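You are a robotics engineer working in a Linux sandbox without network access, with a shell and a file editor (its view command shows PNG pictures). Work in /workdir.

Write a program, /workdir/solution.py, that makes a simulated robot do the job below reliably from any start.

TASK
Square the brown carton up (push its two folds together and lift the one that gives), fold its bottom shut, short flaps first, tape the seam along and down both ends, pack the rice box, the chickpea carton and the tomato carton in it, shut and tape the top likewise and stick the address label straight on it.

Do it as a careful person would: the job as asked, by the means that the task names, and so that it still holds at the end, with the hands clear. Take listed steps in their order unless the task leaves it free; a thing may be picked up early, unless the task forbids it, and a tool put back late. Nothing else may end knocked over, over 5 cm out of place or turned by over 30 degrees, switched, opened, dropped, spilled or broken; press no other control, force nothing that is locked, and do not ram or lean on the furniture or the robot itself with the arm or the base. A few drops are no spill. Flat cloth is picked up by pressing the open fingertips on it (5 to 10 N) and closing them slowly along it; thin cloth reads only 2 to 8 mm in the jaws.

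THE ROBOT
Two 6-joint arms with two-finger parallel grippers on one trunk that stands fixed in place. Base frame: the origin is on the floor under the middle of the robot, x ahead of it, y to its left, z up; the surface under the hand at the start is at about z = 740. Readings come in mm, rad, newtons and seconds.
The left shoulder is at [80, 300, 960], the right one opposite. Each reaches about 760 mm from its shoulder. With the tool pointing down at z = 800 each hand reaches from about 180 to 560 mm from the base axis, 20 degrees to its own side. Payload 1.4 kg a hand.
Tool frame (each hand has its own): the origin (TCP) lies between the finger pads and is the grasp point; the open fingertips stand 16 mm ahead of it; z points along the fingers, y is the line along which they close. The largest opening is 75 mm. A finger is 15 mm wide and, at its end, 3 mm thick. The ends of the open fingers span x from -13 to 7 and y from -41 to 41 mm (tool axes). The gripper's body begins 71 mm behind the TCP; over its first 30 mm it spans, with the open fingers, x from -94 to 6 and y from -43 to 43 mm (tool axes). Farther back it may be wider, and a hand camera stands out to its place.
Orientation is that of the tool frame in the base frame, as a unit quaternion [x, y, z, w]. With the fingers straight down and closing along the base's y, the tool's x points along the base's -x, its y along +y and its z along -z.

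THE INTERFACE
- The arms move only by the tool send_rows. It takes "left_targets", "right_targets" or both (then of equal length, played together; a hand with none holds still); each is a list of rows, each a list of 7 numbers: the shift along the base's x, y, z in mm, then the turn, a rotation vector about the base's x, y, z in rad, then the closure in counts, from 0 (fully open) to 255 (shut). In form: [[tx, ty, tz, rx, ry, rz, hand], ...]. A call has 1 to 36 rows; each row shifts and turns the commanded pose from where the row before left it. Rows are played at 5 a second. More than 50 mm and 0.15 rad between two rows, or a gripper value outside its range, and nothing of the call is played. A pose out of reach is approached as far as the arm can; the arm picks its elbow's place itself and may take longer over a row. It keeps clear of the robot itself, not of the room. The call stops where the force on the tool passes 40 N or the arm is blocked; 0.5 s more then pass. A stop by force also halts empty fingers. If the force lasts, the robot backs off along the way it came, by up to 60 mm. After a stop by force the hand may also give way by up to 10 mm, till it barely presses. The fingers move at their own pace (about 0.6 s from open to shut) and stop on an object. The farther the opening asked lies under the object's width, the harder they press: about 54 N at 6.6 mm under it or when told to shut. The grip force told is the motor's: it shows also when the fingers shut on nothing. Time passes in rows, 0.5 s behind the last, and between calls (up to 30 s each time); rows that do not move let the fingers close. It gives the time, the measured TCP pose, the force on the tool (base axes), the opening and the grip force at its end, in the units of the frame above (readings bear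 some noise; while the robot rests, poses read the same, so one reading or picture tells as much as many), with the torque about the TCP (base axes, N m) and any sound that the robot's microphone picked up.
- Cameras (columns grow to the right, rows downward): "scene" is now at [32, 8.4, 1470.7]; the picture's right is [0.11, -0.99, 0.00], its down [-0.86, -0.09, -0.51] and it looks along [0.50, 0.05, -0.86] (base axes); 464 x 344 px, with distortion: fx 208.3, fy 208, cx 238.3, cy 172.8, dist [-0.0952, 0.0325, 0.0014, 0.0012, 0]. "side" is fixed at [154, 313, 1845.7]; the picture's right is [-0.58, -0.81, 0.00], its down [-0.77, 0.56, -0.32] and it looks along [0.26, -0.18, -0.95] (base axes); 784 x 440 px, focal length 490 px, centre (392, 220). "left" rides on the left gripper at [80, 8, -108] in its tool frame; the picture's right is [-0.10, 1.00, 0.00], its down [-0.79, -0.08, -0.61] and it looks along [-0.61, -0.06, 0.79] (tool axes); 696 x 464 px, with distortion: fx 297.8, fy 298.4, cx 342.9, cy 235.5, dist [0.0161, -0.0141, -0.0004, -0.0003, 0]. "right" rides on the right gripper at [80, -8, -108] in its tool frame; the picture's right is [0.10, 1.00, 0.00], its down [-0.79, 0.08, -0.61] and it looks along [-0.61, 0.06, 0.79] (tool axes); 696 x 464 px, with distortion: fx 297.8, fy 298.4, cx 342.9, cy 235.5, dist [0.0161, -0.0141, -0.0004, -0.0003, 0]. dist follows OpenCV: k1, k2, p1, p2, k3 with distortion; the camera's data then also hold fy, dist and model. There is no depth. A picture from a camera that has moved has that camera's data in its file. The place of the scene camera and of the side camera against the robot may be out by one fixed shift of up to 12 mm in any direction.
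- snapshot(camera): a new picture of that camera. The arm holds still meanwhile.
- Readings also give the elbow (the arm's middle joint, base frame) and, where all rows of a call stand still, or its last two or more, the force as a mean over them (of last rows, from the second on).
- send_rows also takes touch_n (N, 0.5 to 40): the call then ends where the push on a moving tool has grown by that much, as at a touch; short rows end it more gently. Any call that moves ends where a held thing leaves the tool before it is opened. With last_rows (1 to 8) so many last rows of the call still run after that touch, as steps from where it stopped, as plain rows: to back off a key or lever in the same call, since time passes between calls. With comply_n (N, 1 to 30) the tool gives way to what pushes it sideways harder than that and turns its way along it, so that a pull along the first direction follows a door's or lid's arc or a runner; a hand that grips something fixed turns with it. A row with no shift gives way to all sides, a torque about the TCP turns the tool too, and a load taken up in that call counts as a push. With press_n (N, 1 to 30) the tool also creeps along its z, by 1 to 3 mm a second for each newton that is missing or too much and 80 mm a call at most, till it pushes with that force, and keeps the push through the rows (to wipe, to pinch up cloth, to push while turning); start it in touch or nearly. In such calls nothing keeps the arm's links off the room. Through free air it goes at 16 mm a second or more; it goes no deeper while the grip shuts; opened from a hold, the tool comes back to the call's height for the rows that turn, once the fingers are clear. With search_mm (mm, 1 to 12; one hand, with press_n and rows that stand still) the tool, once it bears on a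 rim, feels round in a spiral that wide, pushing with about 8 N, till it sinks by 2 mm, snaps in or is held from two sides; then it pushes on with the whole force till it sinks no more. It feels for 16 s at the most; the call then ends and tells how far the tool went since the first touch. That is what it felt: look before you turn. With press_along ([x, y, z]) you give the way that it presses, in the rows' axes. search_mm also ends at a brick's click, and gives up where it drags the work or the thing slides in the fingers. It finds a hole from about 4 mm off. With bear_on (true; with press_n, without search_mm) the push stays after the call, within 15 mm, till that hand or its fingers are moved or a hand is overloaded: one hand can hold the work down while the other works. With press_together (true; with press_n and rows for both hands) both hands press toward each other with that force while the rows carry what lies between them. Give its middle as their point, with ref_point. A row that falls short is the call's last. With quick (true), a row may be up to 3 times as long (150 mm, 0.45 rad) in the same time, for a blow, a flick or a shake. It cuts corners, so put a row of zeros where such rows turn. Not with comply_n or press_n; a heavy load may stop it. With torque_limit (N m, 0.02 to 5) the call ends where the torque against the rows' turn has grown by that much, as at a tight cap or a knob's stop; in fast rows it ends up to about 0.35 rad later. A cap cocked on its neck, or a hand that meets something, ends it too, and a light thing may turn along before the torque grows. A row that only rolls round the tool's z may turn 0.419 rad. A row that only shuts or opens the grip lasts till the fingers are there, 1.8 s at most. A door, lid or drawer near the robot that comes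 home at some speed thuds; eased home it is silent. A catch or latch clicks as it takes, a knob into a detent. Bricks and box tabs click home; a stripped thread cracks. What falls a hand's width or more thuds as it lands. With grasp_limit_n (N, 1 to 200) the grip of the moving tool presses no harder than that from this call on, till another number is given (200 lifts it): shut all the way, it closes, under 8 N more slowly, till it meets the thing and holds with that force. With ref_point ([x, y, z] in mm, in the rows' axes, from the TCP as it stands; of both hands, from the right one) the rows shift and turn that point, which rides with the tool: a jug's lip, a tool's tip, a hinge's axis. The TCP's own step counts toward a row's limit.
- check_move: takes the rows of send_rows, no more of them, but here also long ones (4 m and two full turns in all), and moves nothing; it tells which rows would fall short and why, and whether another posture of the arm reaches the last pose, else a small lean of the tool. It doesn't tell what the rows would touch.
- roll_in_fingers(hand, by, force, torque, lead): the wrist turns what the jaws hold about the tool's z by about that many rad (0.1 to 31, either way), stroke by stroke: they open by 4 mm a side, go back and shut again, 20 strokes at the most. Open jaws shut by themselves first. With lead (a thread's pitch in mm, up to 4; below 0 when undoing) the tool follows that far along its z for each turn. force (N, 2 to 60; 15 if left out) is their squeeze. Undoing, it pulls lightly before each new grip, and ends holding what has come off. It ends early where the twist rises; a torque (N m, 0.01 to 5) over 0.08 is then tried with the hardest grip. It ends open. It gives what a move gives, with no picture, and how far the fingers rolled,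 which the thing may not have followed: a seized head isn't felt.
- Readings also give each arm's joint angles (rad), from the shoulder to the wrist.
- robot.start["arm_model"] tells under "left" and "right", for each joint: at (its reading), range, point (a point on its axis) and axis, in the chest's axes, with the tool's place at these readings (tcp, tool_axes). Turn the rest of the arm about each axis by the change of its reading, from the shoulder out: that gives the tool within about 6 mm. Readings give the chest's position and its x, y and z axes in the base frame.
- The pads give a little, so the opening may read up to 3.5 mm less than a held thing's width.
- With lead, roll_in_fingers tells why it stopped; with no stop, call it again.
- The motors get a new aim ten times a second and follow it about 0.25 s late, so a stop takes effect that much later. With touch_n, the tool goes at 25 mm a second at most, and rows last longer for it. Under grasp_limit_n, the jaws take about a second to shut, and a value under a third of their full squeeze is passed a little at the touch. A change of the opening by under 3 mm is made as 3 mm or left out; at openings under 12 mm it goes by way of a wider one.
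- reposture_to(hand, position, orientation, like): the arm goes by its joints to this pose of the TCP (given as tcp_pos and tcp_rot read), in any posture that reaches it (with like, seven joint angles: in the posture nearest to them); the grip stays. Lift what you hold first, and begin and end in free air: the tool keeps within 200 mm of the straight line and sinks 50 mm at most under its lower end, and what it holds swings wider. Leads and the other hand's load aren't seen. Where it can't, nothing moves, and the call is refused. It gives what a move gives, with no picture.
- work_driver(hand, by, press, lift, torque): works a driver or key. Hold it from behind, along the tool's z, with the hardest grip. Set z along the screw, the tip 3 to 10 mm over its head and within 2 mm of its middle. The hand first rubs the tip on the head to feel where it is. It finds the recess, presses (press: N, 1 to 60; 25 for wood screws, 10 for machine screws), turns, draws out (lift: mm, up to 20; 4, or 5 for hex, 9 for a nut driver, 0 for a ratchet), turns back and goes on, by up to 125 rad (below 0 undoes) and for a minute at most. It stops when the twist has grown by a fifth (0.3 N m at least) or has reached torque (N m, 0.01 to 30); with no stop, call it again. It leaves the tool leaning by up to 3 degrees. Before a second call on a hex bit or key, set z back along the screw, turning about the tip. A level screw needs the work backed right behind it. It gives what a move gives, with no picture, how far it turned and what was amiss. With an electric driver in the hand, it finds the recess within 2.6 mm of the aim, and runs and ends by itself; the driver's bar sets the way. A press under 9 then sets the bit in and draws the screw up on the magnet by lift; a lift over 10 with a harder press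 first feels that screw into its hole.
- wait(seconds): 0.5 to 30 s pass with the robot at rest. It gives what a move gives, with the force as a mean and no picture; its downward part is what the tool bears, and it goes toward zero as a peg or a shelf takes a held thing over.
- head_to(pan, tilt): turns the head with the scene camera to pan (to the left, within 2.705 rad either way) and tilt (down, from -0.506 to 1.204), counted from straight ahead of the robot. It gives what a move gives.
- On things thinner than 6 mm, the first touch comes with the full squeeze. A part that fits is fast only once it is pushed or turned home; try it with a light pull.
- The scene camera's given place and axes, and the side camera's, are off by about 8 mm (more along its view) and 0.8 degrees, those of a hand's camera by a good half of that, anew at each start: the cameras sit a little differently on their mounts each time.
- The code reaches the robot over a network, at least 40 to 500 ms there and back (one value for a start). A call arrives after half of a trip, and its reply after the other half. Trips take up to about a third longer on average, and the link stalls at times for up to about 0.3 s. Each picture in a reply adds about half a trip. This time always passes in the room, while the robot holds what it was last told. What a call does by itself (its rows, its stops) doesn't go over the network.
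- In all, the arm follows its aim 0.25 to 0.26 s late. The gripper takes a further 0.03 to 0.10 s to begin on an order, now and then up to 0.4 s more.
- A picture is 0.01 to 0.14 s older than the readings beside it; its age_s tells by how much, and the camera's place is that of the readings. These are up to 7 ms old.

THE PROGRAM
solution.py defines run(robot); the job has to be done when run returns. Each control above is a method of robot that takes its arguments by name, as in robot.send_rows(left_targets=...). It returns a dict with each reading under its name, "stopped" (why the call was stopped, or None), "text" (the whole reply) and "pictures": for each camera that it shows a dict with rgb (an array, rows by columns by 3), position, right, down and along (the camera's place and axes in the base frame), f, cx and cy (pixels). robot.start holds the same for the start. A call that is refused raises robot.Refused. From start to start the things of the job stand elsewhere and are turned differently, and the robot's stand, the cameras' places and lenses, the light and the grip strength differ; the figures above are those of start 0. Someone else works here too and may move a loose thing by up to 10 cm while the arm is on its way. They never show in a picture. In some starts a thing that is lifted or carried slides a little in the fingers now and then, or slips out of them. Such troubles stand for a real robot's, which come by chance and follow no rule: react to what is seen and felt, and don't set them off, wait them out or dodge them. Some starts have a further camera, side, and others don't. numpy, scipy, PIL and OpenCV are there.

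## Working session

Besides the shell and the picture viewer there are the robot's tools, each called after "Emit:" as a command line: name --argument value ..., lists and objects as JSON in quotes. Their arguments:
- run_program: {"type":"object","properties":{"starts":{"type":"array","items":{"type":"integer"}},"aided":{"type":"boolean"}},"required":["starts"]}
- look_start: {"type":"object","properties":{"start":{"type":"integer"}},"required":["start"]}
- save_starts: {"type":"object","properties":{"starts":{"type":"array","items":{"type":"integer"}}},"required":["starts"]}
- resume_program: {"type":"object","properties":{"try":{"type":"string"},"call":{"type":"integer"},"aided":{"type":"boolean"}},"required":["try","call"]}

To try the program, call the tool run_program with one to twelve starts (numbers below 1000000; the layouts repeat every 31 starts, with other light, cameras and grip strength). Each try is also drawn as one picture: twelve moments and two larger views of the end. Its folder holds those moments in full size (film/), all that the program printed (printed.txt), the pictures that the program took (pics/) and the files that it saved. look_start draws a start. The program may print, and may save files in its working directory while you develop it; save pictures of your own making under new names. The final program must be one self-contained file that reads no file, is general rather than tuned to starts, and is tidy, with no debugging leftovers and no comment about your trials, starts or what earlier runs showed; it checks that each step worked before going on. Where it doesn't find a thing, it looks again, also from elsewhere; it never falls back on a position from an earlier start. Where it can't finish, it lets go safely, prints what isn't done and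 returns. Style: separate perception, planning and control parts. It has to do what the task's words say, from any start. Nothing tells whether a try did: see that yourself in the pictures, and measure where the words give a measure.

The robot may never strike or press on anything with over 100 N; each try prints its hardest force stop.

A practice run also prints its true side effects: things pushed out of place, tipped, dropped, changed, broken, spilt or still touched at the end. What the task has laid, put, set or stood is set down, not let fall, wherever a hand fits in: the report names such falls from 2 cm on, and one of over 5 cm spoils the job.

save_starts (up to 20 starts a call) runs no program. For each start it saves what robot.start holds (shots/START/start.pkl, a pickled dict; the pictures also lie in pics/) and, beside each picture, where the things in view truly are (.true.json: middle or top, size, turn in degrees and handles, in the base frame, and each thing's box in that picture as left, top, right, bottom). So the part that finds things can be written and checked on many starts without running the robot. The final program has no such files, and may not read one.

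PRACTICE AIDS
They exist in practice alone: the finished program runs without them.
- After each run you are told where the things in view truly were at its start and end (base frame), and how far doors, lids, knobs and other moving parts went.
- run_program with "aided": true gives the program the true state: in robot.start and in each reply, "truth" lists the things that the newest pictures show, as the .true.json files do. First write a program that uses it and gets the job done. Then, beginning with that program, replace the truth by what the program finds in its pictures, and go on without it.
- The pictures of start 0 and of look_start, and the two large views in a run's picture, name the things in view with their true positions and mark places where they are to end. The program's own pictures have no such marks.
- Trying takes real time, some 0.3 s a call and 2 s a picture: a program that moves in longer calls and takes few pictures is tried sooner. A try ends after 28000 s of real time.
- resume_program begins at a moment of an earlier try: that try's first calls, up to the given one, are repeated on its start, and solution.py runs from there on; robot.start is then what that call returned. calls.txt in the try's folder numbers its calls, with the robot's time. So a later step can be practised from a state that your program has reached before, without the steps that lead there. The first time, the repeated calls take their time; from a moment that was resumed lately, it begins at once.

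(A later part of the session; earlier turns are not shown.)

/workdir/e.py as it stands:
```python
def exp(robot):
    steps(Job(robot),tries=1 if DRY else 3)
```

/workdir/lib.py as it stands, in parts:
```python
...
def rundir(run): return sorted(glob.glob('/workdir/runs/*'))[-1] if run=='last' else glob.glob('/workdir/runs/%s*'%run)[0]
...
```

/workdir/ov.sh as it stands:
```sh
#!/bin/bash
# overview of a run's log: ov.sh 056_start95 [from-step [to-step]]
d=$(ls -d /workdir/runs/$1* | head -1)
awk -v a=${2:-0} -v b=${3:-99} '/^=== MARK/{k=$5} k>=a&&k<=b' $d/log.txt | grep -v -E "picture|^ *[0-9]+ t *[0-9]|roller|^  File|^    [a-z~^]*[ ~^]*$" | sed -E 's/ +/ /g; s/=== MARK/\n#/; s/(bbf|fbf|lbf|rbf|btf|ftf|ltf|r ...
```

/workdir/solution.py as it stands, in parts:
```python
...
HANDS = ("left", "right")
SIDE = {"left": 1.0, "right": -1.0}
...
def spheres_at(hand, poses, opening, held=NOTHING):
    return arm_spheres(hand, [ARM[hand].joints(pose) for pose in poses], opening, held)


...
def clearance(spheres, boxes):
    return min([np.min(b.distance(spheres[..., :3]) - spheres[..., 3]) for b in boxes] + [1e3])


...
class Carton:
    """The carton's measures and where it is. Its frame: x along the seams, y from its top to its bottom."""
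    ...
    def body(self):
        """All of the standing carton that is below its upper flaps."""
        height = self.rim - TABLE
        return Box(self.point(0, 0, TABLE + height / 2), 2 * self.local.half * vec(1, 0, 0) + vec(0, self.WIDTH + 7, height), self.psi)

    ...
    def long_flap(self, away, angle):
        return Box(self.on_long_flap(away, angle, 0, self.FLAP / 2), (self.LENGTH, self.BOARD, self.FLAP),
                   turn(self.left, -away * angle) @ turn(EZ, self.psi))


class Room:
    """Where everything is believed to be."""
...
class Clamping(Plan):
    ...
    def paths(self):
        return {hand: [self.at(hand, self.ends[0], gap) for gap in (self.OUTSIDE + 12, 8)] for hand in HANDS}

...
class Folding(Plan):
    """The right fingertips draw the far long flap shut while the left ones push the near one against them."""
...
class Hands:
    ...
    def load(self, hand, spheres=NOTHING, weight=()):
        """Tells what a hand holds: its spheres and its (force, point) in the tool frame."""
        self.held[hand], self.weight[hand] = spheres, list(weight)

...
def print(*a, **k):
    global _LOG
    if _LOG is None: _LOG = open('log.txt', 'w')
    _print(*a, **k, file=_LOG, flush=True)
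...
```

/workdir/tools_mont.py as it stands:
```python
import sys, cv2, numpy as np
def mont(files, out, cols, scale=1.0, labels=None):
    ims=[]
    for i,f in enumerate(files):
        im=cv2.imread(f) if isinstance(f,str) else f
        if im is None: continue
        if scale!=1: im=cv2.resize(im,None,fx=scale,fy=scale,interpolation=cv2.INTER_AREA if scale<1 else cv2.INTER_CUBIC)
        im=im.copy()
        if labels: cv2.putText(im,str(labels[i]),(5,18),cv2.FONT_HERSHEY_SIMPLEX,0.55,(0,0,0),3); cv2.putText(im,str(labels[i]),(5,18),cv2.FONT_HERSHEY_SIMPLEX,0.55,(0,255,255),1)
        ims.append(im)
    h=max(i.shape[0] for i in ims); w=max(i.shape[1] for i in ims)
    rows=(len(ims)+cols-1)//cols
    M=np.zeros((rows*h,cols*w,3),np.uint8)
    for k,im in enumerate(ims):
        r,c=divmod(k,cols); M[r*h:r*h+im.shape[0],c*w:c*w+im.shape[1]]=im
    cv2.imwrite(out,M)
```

```bash
cd /workdir && sed -n '/MARK 96 /,/MARK 102/p' runs/056_start95/log.txt | cut -c1-200; sed -n '/MARK 99 /,/MARK 105/p' runs/056_start111/log.txt | cut -c1-200;  awk '$1>=84 && $1<=95' runs/037_start20/log.txt | grep -v picture | cut -c1-200; sed -n '/^def exp/,$p' runs/037_start20/solution.py | head -20; cat > t26.py <<'E'
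from lib import *
def loadroom(run,n):
    st=pickle.load(open(rundir(run)+'/state%03d.pkl'%n,'rb'))['room']; room=Room(); vars(room).update(st); c=dict(st['carton']); room.carton=Carton(c.pop('centre'),**c); return room
for run,n in (('056_start95',96),('056_start111',99),('056_start109',85)):
    room=loadroom(run,n); P=Folding(room,-65); c=room.carton
    for h in HANDS:
        R=P.paths[h][0][1]; s=spheres_at(h,P.paths[h],0); away=-SIDE[h]
        print(run,h,'z',R[:,2].round(2).tolist(),'x',R[:,0].round(2).tolist(),'own flap',[round(clearance(s[k+1][[i for i in range(s.shape[1]) if i not in (0,1,2,14,15,16)]],[c.long_flap(away,a),c.body()])) for k,a in enumerate(P.ANGLES)])
for n,r,aim,cl in pickle.load(open(rundir('037_start20')+'/reads.pkl','rb')):
    if n in (88,90): print(n,[(aim[h][1][:,2].round(2).tolist(),aim[h][1][:,0].round(2).tolist()) for h in HANDS])
E
python3 t26.py
```

```text
=== MARK 96 step 5 fold the long bottom flaps t 199
    plan Folding 0.73
 97 t204.7 | l [334 -58 997] e[-5.3 -2.5 -2.4] r[0 0 0] F[0 -1 0] o0.0 
 98 t209.1 | r [586 -80 1032] e[-1.4 -1.  0.9] r[0 0 0] F[0 1 0] o0.0 
 99 picture scene
   carton tip 90 [477.1  -1. ] 89.5 off [0. 0.] 0.0 miss 1 bbf=0 btf=1 bw=91 fbf=0 ftf=0 lbf=93 ltf=0 lw=88 rbf=93 rw=88
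100 t214.1 | l [437 -59 934] e[2.5 -0.8 1.7] r[0 0 -1] F[-1 0 1] o0.0 | r [498 -79 933] e[4.1 -0.4 2. ] r[0 -1 0] F[1 0 2] o0.0 
101 t215.7 | l [437 -59 1009] e[2.4 0.5 -2.4] r[0 0 0] F[0 1 -1] o0.0 | r [498 -79 1008] e[0.9 0.3 -2.5] r[0 0 0] F[-1 -1 -2] o0.0 
102 picture scene
   carton tip 90 [556.1 -25.8] 80.0 off [ 79.  -24.9] -9.4 miss 2 bbf=31 btf=1 bw=92 fbf=0 ftf=0 lbf=93 ltf=0 lw=87 rbf=93 rw=87
=== MARK 102 step 6 tape the bottom t 216
=== MARK 99 step 5 fold the long bottom flaps t 217
    plan Folding 0.83
100 t222.9 | l [239 -34 997] e[-0.8 -2.4 -0.2] r[0 0 0] F[-1 -1 0] o0.0 
101 t226.8 | r [493 -44 1035] e[1.2 -1.7 2.2] r[1 0 0] F[1 1 1] o0.0 
102 picture scene
   carton tip 90 [377.8  28. ] 92.6 off [0. 0.] 0.0 miss 1 bbf=0 btf=1 bw=91 fbf=1 ftf=0 lbf=90 ltf=1 lw=88 rbf=88 rw=88
103 t232.0 | l [343 -29 934] e[7.8 -9.9 20.2] r[-5 -3 0] F[-1 0 5] o0.0 | r [404 -48 936] e[12.6 4.7 10.4] r[2 -4 -1] F[1 0 6] o0.0 
104 t233.6 | l [343 -29 1009] e[2.7 0.9 -2.7] r[0 0 0] F[1 -1 -1] o0.0 | r [404 -48 1011] e[1.6 1.7 -3.4] r[0 0 0] F[0 0 -1] o0.0 
105 picture scene
   carton tip 90 [397.4  22.4] 88.4 off [19.6 -5.6] -4.2 miss 1 bbf=41 btf=0 bw=91 fbf=42 ftf=0 lbf=90 ltf=1 lw=89 rbf=88 rw=89
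=== MARK 105 step 6 tape the bottom t 234
 88 t158.1 | l [474 121 1040] e[-0.5 0.2 1.2] r[0 0 0] F[-1 0 -2] o0.0 | r [479 -124 1040] e[0.1 1. -1.9] r[0 0 0] F[-1 1 -1] o0.0 
 89 t164.5 | l [349 -59 1003] e[0.7 0.4 1.4] r[0 0 0] F[0 0 -1] o0.0 
 90 t168.4 | r [579 -73 1034] e[0.8 0.2 -0.1] r[0 0 0] F[0 -1 -1] o0.0 
 91 t172.7 | l [446 -58 937] e[-2.7 -8.3 12.6] r[-3 0 -2] F[-2 2 6] o0.0 | r [497 -75 936] e[13.2 6.7 19. ] r[2 -5 0] F[-1 0 6] o0.0 
 93 t174.2 | l [446 -58 1012] e[-2. -1.1 -0.7] r[0 0 0] F[0 0 -1] o0.0 | r [497 -75 1011] e[-0.  0.6 -2.1] r[0 0 0] F[0 -1 -1] o0.0 
def exp(robot):
    J=resume2(robot,'035_start20',87,'032_start20',83); H=J.hands; room=J.room
    H.play({h:[raised(short_flap_path(h,room.carton,[10])[0],50)] for h in HANDS},speed=120)
    J.fold_long(); J.eyes.find_carton(); mark(J,'long')
    if DEV['last_truth'].get('brown carton front bottom flap',{}).get('now',50)<20: return
    J.shift(Carton((472,-70),104,tip=90)); J.eyes.find_carton(); mark(J,'shifted')
    H.picture('scene')
    J.pick('right',GUN,TAPING_GRASP); mark(J,'gun')
    c=room.carton
    H.move('right',compose(gun_at(c,-175,-40,-8),TAPING_GRASP)); 
    H.move('left',look_pose(c.point(-150,0,c.rim),c.point(170,-150,c.rim+170)))
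    H.picture('left'); H.picture('right'); H.picture('scene'); DEV['watch']=('red tape gun',); mark(J,'ready')
    J.hold_seam(); mark(J,'held')
    H.picture('left'); H.picture('scene')
056_start95 left z [0.78, -0.46, -0.42] x [-0.36, 0.21, -0.91] own flap [1, 6, 9, 13, 12, 10, 5]
056_start95 right z [0.4, 0.81, -0.42] x [-0.77, 0.05, -0.64] own flap [-2, -6, -11, -10, -6, -3, 0]
056_start111 left z [0.7, -0.57, -0.42] x [-0.33, 0.27, -0.91] own flap [-2, 4, 7, 9, 10, 8, 5]
056_start111 right z [0.26, 0.78, -0.57] x [-0.8, -0.16, -0.58] own flap [-2, -8, -8, -4, 0, 2, 4]
056_start109 left z [0.74, -0.53, -0.42] x [-0.34, 0.25, -0.91] own flap [0, 5, 8, 11, 11, 9, 5]
056_start109 right z [0.33, 0.75, -0.57] x [-0.81, -0.08, -0.58] own flap [-1, -6, -9, -5, -1, 2, 4]
88 [([0.1, -0.86, -0.49], [0.14, 0.5, -0.85]), ([0.07, 0.87, -0.49], [0.16, -0.5, -0.85])]
90 [([0.46, -0.54, -0.71], [-0.77, -0.64, -0.0]), ([0.59, 0.57, -0.57], [-0.41, -0.4, -0.82])]
```

```bash
cd /workdir && for s in 93 109; do grep -B5 -A9 "drift" runs/056_start$s/log.txt | grep -v -e picture -e carton| cut -c1-170 | sed -E 's/ +/ /g'; done; sed -n '/MARK 245 /,/MARK 260/p' runs/056_start111/log.txt | grep -v -e picture -e carton| cut -c1-170| sed -E 's/ +/ /g'; for s in 95 98 100; do ./ov.sh 056_start$s 2 2 2000 | grep -o "drift.*"; done
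```

```text
 62 t106.3 | l [370 173 754] e[0. 0. 0.] r[0 0 0] F[-1 0 0] o0.0 TOUCH2l
 63 t107.5 | r [385 -312 771] e[-0.3 -1.3 0.3] r[0 0 0] F[0 0 0] o6.0 
 64 t109.2 | r [384 -312 756] e[0. 0. 0.] r[0 0 0] F[1 -1 0] o6.0 TOUCH2r
 65 t110.0 | r [385 -312 758] e[0.2 -0.3 -1.2] r[0 0 0] F[-1 -1 0] o6.0 
 66 t113.3 | r [384 -261 757] e[0. 0. 0.] r[0 0 0] F[0 0 0] o6.0 TOUCH3r
 drift {'left': array([-0.6, 27.1, 1.1]), 'right': array([ 0.4, 23. , 2.3])} 4.586291501015239 span 414.06770887380185
 67 t114.7 | l [368 164 759] e[-0.3 5.9 -3.5] r[2 0 0] F[1 5 1] o0.0 | r [383 -251 771] e[1.2 -5. -4.8] r[-1 -1 1] F[-1 -4 0] o6.2 
 span 405.1
 68 t116.1 | l [366 157 764] e[1.1 1.3 -1.7] r[1 0 0] F[1 0 0] o0.0 | r [382 -245 787] e[0.9 0.8 -1.7] r[1 0 0] F[-1 0 -1] o6.0 
 span 380.3
 69 t117.6 | l [365 151 770] e[-0.1 1.2 -1.5] r[1 0 0] F[0 0 0] o0.0 | r [382 -238 805] e[1. 1. -1.3] r[1 0 0] F[1 0 0] o6.0 
 span 367.1
 70 t119.0 | l [363 143 777] e[-0.6 0.9 -1.3] r[0 0 0] F[1 0 0] o0.0 | r [383 -230 824] e[0.3 0.8 -1.1] r[1 0 0] F[1 0 -1] o6.0 
 span 351.8
 71 t121.4 | l [368 167 757] e[0.5 0.8 -0.4] r[0 0 0] F[-1 0 0] o0.0 | r [383 -209 872] e[-0. 0.5 -1.7] r[1 0 0] F[2 0 -1] o6.0 
 53 t 90.1 | l [410 169 758] e[0. 0. 0.] r[0 0 0] F[0 1 2] o0.0 TOUCH2l
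 54 t 91.3 | r [410 -317 771] e[-0.8 -0. 0.3] r[0 0 0] F[-1 0 0] o5.9 
 55 t 93.0 | r [408 -317 754] e[0. 0. 0.] r[0 0 0] F[1 0 -1] o5.9 TOUCH2r
 56 t 93.8 | r [410 -317 757] e[1.9 0.5 -0.6] r[0 0 0] F[-1 0 -1] o5.9 
 57 t 96.9 | r [412 -268 756] e[0. 0. 0.] r[0 0 0] F[0 0 0] o5.9 TOUCH3r
 drift {'left': array([-0.3, 27.4, 5.8]), 'right': array([ 1.6, 20.5, 0.8])} 3.086291501015239 span 416.88071583098787
 58 t 98.3 | l [407 160 764] e[1.9 8.3 -5.1] r[2 0 1] F[0 5 1] o0.0 | r [411 -258 769] e[2.7 -7.6 -6. ] r[-2 -1 1] F[-1 -4 -1] o5.9 
 span 412.4
 59 t 99.7 | l [405 152 769] e[4. 15. -9.9] r[5 -1 1] F[0 8 1] o0.0 | r [411 -251 785] e[1.7 -12.2 -10.9] r[-5 -2 1] F[0 -7 -1] o5.5 
 span 410.1
 60 t101.2 | l [403 145 774] e[4.9 20.7 -14.9] r[7 -1 1] F[0 12 0] o0.0 | r [411 -245 803] e[1.8 -15. -14.1] r[-5 -2 2] F[0 -10 0] o5.5 
 span 405.4
 61 t102.6 | l [401 137 781] e[7.2 27.7 -21.5] r[10 -1 2] F[-1 15 0] o0.0 | r [411 -237 822] e[1.4 -16.5 -14. ] r[-6 -2 2] F[0 -16 4] o5.5 
 span 399.0
 62 t105.0 | l [407 163 762] e[0.6 6.8 -3.6] r[2 0 1] F[0 3 1] o0.0 | r [412 -216 870] e[0.2 -2.8 -3.5] r[-1 0 0] F[-1 -3 -1] o5.9 
=== MARK 245 step 12 shut the top t 584
 plan Creasing 0.91
246 t590.1 | l [456 191 873] e[0.5 0.4 0.8] r[0 0 1] F[-1 -1 1] o0.0 
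247 t595.1 | r [466 -186 873] e[1.6 1.1 2.4] r[0 0 0] F[-2 0 0] o0.0 
 plan Folding 0.74
249 t600.6 | l [450 74 856] e[2. -3. 3.7] r[-1 -1 -1] F[0 0 3] o0.0 | r [472 -69 856] e[-1.4 -3.4 1.9] r[0 0 0] F[-2 -2 4] o0.0 
250 t602.2 | r [462 -79 832] e[12. 8.8 12.9] r[4 -3 1] F[0 1 9] o0.0 
251 t605.3 | l [450 115 796] e[2.3 -11. -0.1] r[-2 0 -1] F[-1 -2 0] o0.0 
252 t608.7 | l [449 83 949] e[-0.5 1.2 -1.3] r[0 0 0] F[-1 0 0] o0.0 
253 t613.6 | l [306 -10 915] e[-1.3 -2.2 -0.2] r[0 0 0] F[0 -1 1] o0.0 
254 t617.1 | l [388 -14 907] e[-1.6 1. -3.8] r[1 1 0] F[-1 1 0] o0.0 
255 t619.1 | r [460 -160 950] e[0.8 -2.7 -2.6] r[0 0 0] F[1 0 0] o0.0 
256 t622.4 | r [557 -40 949] e[-1.3 -2.1 2.6] r[0 0 0] F[-2 0 1] o0.0 
257 t625.2 | r [490 -38 905] e[1.6 1.4 -2.7] r[0 0 0] F[1 1 0] o0.0 
258 t627.7 | l [409 -14 853] e[-5. 0.2 -2.6] r[1 1 0] F[-7 3 4] o0.0 | r [469 -37 850] e[7.5 4.4 9.2] r[1 -3 0] F[2 1 3] o0.0 
259 t629.4 | l [409 -14 928] e[-3.8 1.8 -4.3] r[1 1 0] F[-1 0 0] o0.0 | r [469 -37 925] e[0.4 0.2 -2.1] r[0 -1 0] F[0 0 -1] o0.0 
=== MARK 260 step 13 tape the top t 629
drift {'left': array([ 1.4, 28.1, 6.3]), 'right': array([ 1.1, 21.4, 2.8])} 4.886291501015307 span 416.7179750401516| span 412.5| span 410.1| span 404.8| span 398.8| span 383.6| span 296.3|C 0 [470.8 -2.3] 90.2 off [ 0.4 -15.8] 0.7 miss 27 lw=71 rw=71|
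drift {'left': array([ 0.1, 26.8, 8.8]), 'right': array([ 1.9, 27.2, 6.2])} 8.486291501015216 span 409.64276402246816| span 406.0| span 403.7| span 400.2| span 393.5| span 377.2| span 292.4|C 0 [455. -8.6] 85.9 off [-3.6 -3.8] -5.3 miss 31 lw=68 rw=68|
drift {'left': array([-2.2, 27.3, 8.3]), 'right': array([ 1.5, 25.5, -4. ])} -1.1137084989846926 span 411.99303053556304| span 406.5| span 404.2| span 398.4| span 390.2| span 374.6| span 285.8|C 0 [441.4 -2.5] 92.3 off [ -3.9 -10.5] 1.1 miss 24 lw=73 |
```

```bash
cd /workdir; ls; wc -l src/*.py dev.py e.py lib.py
```

```text
__pycache__
dev.py
dry.py
dryall.sh
e.py
e_gun.py
exp_head.py
kin.py
lg.sh
lib.py
mk.sh
ov.sh
pics
rl.sh
runs
shots
show.py
solution.py
src
src_old
src_v2
start0
t1.py
t10.py
t11.py
t12.py
t13.py
t14.py
t15.py
t16.py
t17.py
t18.py
t19.py
t2.py
t20.py
t21.py
t22.py
t23.py
t24.py
t25.py
t26.py
t3.py
t4.py
t5.py
t6.py
t7.py
t8.py
t9.py
tools_mont.py
v
  127 src/00_base.py
   45 src/05_camera.py
  138 src/10_shapes.py
  130 src/12_things.py
  522 src/15_plans.py
  147 src/20_control.py
  476 src/30_job.py
   15 src/40_run.py
  153 dev.py
    2 e.py
   36 lib.py
 1791 total
```

```bash
cd /workdir; cat src/00_base.py src/05_camera.py src/10_shapes.py
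```

```text
import copy
import itertools

import cv2
import numpy as np
from scipy.sparse.csgraph import dijkstra
from scipy.spatial.transform import Rotation as Rot

HANDS = ("left", "right")
SIDE = {"left": 1.0, "right": -1.0}
EX, EY, EZ = np.eye(3)
TABLE = 740.0
TIP = np.array([1.0, 0.0, 16.0])  # the fingertips in the tool frame


class Failure(Exception):
    """A step that could not be finished."""


class Dropped(Failure):
    """What a hand held has left it."""


def vec(*a):
    return np.array(a, float)


def unit(v):
    v = np.asarray(v, float)
    return v / np.linalg.norm(v)


def turn(axis, deg):
    """Rotation matrix about an axis."""
    return Rot.from_rotvec(unit(axis) * np.radians(deg)).as_matrix()


def frame(z, y):
    """Tool orientation with the fingers along z, closing as nearly as can be along y."""
    z = unit(z)
    y = unit(np.asarray(y, float) - z * np.dot(y, z))
    return np.column_stack([np.cross(y, z), y, z])


def frame_zx(z, x):
    """Tool orientation with the fingers along z and the camera's side towards x."""
    return frame(z, np.cross(z, x))


def rotvec(R):
    return Rot.from_matrix(R).as_rotvec()


def wrap(deg, period=360.0):
    return (deg + period / 2) % period - period / 2


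class ArmModel:
    """Closed-form kinematics of one arm, elbow up."""
    RANGE = np.array([[-2.583, 2.583], [-1.536, 2.059], [0.035, 3.054],
                      [-1.536, 1.536], [0.035, 3.107], [-2.059, 2.059]])
    UPPER, FORE, BEND = 264.0, float(np.hypot(245.0, 60.0)), float(np.arctan2(60.0, 245.0))
    SPRING = np.array([330.0, 330.0, 330.0, 13.5, 13.3, 9.5])  # N m per rad

    def __init__(self, hand):
        self.base = vec(60.0, 300.0 * SIDE[hand], 960.0)

    def solve(self, p, R):
        """Joint angles, and the least distance to a joint's end (rad; below 0: out of reach)."""
        x, z = R[:, 0], R[:, 2]
        wrist = p - 166.3 * z - 44.0 * x
        d = wrist - self.base
        q1 = np.arctan2(d[1], d[0])
        r, t = vec(np.cos(q1), np.sin(q1), 0), vec(-np.sin(q1), np.cos(q1), 0)
        pitch = np.arctan2(z @ r, z[2]) % (2 * np.pi)
        a = np.sin(pitch) * r + np.cos(pitch) * EZ
        q5 = np.pi / 2 + np.arcsin(np.clip(z @ t, -1, 1))
        x0 = np.cos(pitch) * r - np.sin(pitch) * EZ
        q6 = np.arctan2(-x0 @ R[:, 1], x0 @ x)
        j4 = wrist - 74.0 * a
        shoulder = self.base + 20.0 * r
        e = j4 - shoulder
        dist = np.linalg.norm(e)
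        c = (dist ** 2 - self.UPPER ** 2 - self.FORE ** 2) / (2 * self.UPPER * self.FORE)
        bend = np.arccos(np.clip(c, -1, 1))
        q2 = np.arctan2(e @ r, e[2]) - np.arctan2(self.FORE * np.sin(bend), self.UPPER + self.FORE * np.cos(bend))
        q3 = bend + self.BEND
        q = vec(q1, q2, q3, pitch - q2 - q3, q5, q6)
        margin = min(np.min(q - self.RANGE[:, 0]), np.min(self.RANGE[:, 1] - q),
                     (self.UPPER + self.FORE - 3 - dist) / 100.0)
        return q, margin

    def margin(self, p, R):
        return self.solve(p, R)[1]

    def links(self, q):
        """Tool position and orientation, elbow, fourth joint and wrist at joint angles (any leading shape)."""
        q = np.moveaxis(np.asarray(q, float), -1, 0)[..., None]
        r, t = np.cos(q[0]) * EX + np.sin(q[0]) * EY, np.cos(q[0]) * EY - np.sin(q[0]) * EX
        along = lambda angle: np.sin(angle) * r + np.cos(angle) * EZ
        elbow = self.base + 20 * r + self.UPPER * along(q[1])
        j4 = elbow + self.FORE * along(q[1] + q[2] - self.BEND)
        a, b = along(q[1] + q[2] + q[3]), along(q[1] + q[2] + q[3] + np.pi / 2)
        wrist = j4 + 74 * a
        z, c = np.sin(q[4]) * a - np.cos(q[4]) * t, np.cos(q[4]) * a + np.sin(q[4]) * t
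        x, y = np.cos(q[5]) * b + np.sin(q[5]) * c, np.cos(q[5]) * c - np.sin(q[5]) * b
        return wrist + 166.3 * z + 44 * x, np.stack([x, y, z], -1), elbow, j4, wrist

    def place(self, q):
        """The tool pose at these joint angles."""
        return self.links(q)[:2]

    def joints(self, pose):
        return np.clip(self.solve(*pose[:2])[0], self.RANGE[:, 0], self.RANGE[:, 1])

    def pushing(self, p, R, loads):
        """The pose to command so that the soft arm, at (p, R), exerts forces at points of the tool frame."""
        if not loads:
            return p, R
        q = self.solve(p, R)[0]
        ps, Rs = self.place(q + np.vstack([np.zeros(6), np.eye(6) * 1e-5]))
        torque = np.zeros(6)
        for force, local in loads:
            points = ps + Rs @ np.asarray(local, float)
            torque += (points[1:] - points[0]) @ force / 1e-2
        p1, R1 = self.place(q + torque / self.SPRING)
        return p + p1 - ps[0], R1 @ Rs[0].T @ R


# ---------------------------------------------------------------- perception: cameras

class View:
    """One picture with its camera's place and lens."""

    def __init__(self, pic):
        self.rgb = np.ascontiguousarray(pic["rgb"])
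        self.origin = np.array(pic["position"], float)
        self.axes = Rot.from_matrix(np.column_stack([pic["right"], pic["down"], pic["along"]])).as_matrix()
        self.K = np.array([[pic["f"], 0, pic["cx"]], [0, pic.get("fy", pic["f"]), pic["cy"]], [0, 0, 1.0]])
        self.dist = np.array(pic.get("dist", np.zeros(5)), float)

    def project(self, points):
        """Pixels of base-frame points (any leading shape)."""
        c = (np.asarray(points, float) - self.origin) @ self.axes
        depth = np.maximum(c[..., 2], 1e-3)
        x, y = np.clip(c[..., 0] / depth, -2.2, 2.2), np.clip(c[..., 1] / depth, -2.2, 2.2)
        k1, k2, p1, p2, k3 = self.dist
        r2 = x * x + y * y
        gain = 1 + r2 * (k1 + r2 * (k2 + r2 * k3))
        u = x * gain + 2 * p1 * x * y + p2 * (r2 + 2 * x * x)
        v = y * gain + p1 * (r2 + 2 * y * y) + 2 * p2 * x * y
        return np.stack([self.K[0, 0] * u + self.K[0, 2], self.K[1, 1] * v + self.K[1, 2]], -1)

    def rays(self, pixels):
        pixels = np.asarray(pixels, float)
        n = cv2.undistortPoints(pixels.reshape(-1, 1, 2), self.K, self.dist).reshape(-1, 2)
        return (np.column_stack([n, np.ones(len(n))]) @ self.axes.T).reshape(pixels.shape[:-1] + (3,))

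    def on_plane(self, pixels, height, normal=EZ):
        """Where the pixels' rays meet the plane normal . p = height."""
        d = self.rays(pixels)
        return self.origin + d * ((height - self.origin @ normal) / (d @ normal))[..., None]

    def sample(self, points, image=None):
        """The picture's values at a grid of base-frame points."""
        uv = self.project(points).astype(np.float32)
        return cv2.remap(self.rgb if image is None else image, uv[..., 0], uv[..., 1], cv2.INTER_LINEAR)


def grid(origin, row_step, column_step, rows, columns):
    r, c = np.mgrid[:rows, :columns]
    return np.asarray(origin, float) + r[..., None] * row_step + c[..., None] * column_step


# ---------------------------------------------------------------- planning: shapes and clearance

class Box:
    """An oriented box; axes is a rotation matrix or a heading in degrees."""

    def __init__(self, centre, size, axes=0.0):
        self.centre, self.half = np.array(centre, float), np.array(size, float) / 2
        self.axes = turn(EZ, axes) if np.isscalar(axes) else axes

    @property
    def pose(self):
        return self.centre, self.axes

    def distance(self, points):
        d = np.abs((points - self.centre) @ self.axes) - self.half
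        return np.linalg.norm(np.maximum(d, 0), axis=-1) + np.minimum(d.max(-1), 0)

    def corners(self):
        return self.centre + (np.array(list(itertools.product((-1, 1), repeat=3))) * self.half) @ self.axes.T

    def moved(self, pose):
        """This box, given in the frame of a pose, in the base frame."""
        return Box(pose[0] + pose[1] @ self.centre, 2 * self.half, pose[1] @ self.axes)

    def spheres(self):
        """Rows of centre and radius that fill the box."""
        r = np.clip(self.half.min(), 10, 22)
        spans = [np.linspace(-max(h - r, 0), max(h - r, 0), int(np.ceil(h / r))) for h in self.half]
        centres = self.centre + np.array(list(itertools.product(*spans))) @ self.axes.T
        return np.column_stack([centres, np.full(len(centres), r * 1.1)])


def compose(pose, local):
    return pose[0] + pose[1] @ local[0], pose[1] @ local[1]


def inverse(pose):
    return -pose[1].T @ pose[0], pose[1].T


def raised(pose, height):
    return pose[0] + EZ * height, pose[1]


def tool_at(R, point, local=TIP):
    """The tool pose that puts a point of the tool frame at a point of the base frame."""
    return np.asarray(point, float) - R @ np.asarray(local, float), R


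def heading(direction):
    return np.degrees(np.arctan2(direction[1], direction[0]))


# Spheres (x, y, z, radius) in the tool frame; a finger's y counts outward from its pad.
FINGER = np.array([[1, 1.5, 14, 2], [-7, 2, 8, 2.5], [1, 4, 2, 5], [-15, 3, -3, 4], [-2, 7, -12, 8],
                   [-22, 6, -14, 7], [-5, 11, -28, 11], [-26, 11, -30, 11], [-46, 9, -33, 10], [-66, 9, -43, 10],
                   [-84, 9, -47, 9], [-6, 13, -45, 12], [-30, 13, -46, 12], [-55, 13, -48, 11]], float)
PALM = np.array([[x, y, -65, 13] for x in (-7, -32, -56, -81) for y in (-30, 0, 30)]
                + [[-44, 0, z, 29] for z in (-95, -120, -145, -166)] + [[-80, 0, -88, 17]]
                + [[x, 0, -116, 9] for x in (0, 20, 40, 60)] + [[85, 0, -113, 19]], float)
NOTHING = np.zeros((0, 4))
ARM = {h: ArmModel(h) for h in HANDS}


def arm_spheres(hand, q, opening, held=NOTHING):
    """Spheres that fill a hand, what it holds, its wrist and forearm, at joint angles (any leading shape)."""
    p, R, elbow, j4, wrist = ARM[hand].links(q)
    outer = FINGER + vec(0, opening / 2, 0, 0)
    local = np.vstack([outer, outer * vec(1, -1, 1, 1), PALM, held])
    across = np.cross(EZ, wrist - ARM[hand].base)
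    back = np.cross((wrist - j4) / 74, across / np.linalg.norm(across, axis=-1, keepdims=True))
    links = [wrist + 45 * back, wrist + 68 * back, (wrist + j4) / 2 + 35 * back] + \
            [j4 + (elbow - j4) * k for k in np.linspace(0, 1, 6)]
    centres = np.concatenate([p[..., None, :] + local[:, :3] @ np.swapaxes(R, -1, -2), np.stack(links, -2)], -2)
    radii = np.concatenate([local[:, 3], [33, 33, 30, 42, 42, 42, 42, 45, 48]])
    return np.concatenate([centres, np.broadcast_to(radii[:, None], centres.shape[:-1] + (1,))], -1)


def spheres_at(hand, poses, opening, held=NOTHING):
    return arm_spheres(hand, [ARM[hand].joints(pose) for pose in poses], opening, held)


def reach(hand, poses):
    """The least joint margin over these poses."""
    return min(ARM[hand].margin(*pose[:2]) for pose in poses)


def clearance(spheres, boxes):
    return min([np.min(b.distance(spheres[..., :3]) - spheres[..., 3]) for b in boxes] + [1e3])


def gap_between(one, other):
    """Least gap between two sets of spheres, for each leading index."""
    d = np.linalg.norm(one[..., :, None, :3] - other[..., None, :, :3], axis=-1)
    return np.min(d - one[..., :, None, 3] - other[..., None, :, 3], axis=(-1, -2))


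def route(hand, start, end, opening, held, boxes, other, room=40.0):
    """Joint angles from start to end that keep clear of the boxes and of the other arm's spheres."""
    def gaps(q):
        s = arm_spheres(hand, q, opening, held)
        return np.stack([np.min(b.distance(s[..., :3]) - s[..., 3], -1) for b in boxes] + [gap_between(s, other)], -1)

    def line(a, b):
        return np.linspace(a, b, int(np.abs(b - a).max() / 0.07) + 2)

    limits, ends = ARM[hand].RANGE, np.array([start, end])
    at_ends = gaps(ends) - 2

    def free(q):
        away = np.abs(q[:, None] - ends).max(-1)[..., None] * 60
        return np.all(gaps(q) >= np.minimum(room, np.min(at_ends + away, 1)), -1)

    if free(line(start, end)).all():
        return line(start, end)[1:]
    rng = np.random.default_rng(0)
    around = start + (end - start) * rng.choice([0, 0.5, 1], (420, 1))
    nodes = around + rng.normal(size=(420, 6)) * vec(0.6, 0.6, 0.6, 1, 0.7, 0.7) * rng.uniform(0.1, 1, (420, 1))
    nodes = np.clip(nodes, limits[:, 0] + 0.12, limits[:, 1] - 0.12)
    nodes = np.vstack([ends, nodes[free(nodes)]])
    cost = np.linalg.norm((nodes[:, None] - nodes) * vec(1, 1, 1, 0.6, 0.5, 0.3), axis=-1) ** 1.2 + 0.15
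    passed = set()
    for _ in range(600):
        before, path = dijkstra(cost, indices=1, return_predecessors=True)[1], [0]
        if before[0] < 0:
            break
        while path[-1] != 1:
            path.append(before[path[-1]])
        for edge in zip(path, path[1:]):
            if edge not in passed and not free(line(nodes[edge[0]], nodes[edge[1]])).all():
                cost[edge] = cost[edge[::-1]] = 0
                break
            passed.add(edge)
        else:
            return np.vstack([line(nodes[i], nodes[j])[1:] for i, j in zip(path, path[1:])])
    return route(hand, start, end, opening, held, boxes, other, room - 15) if room > 20 else None
```

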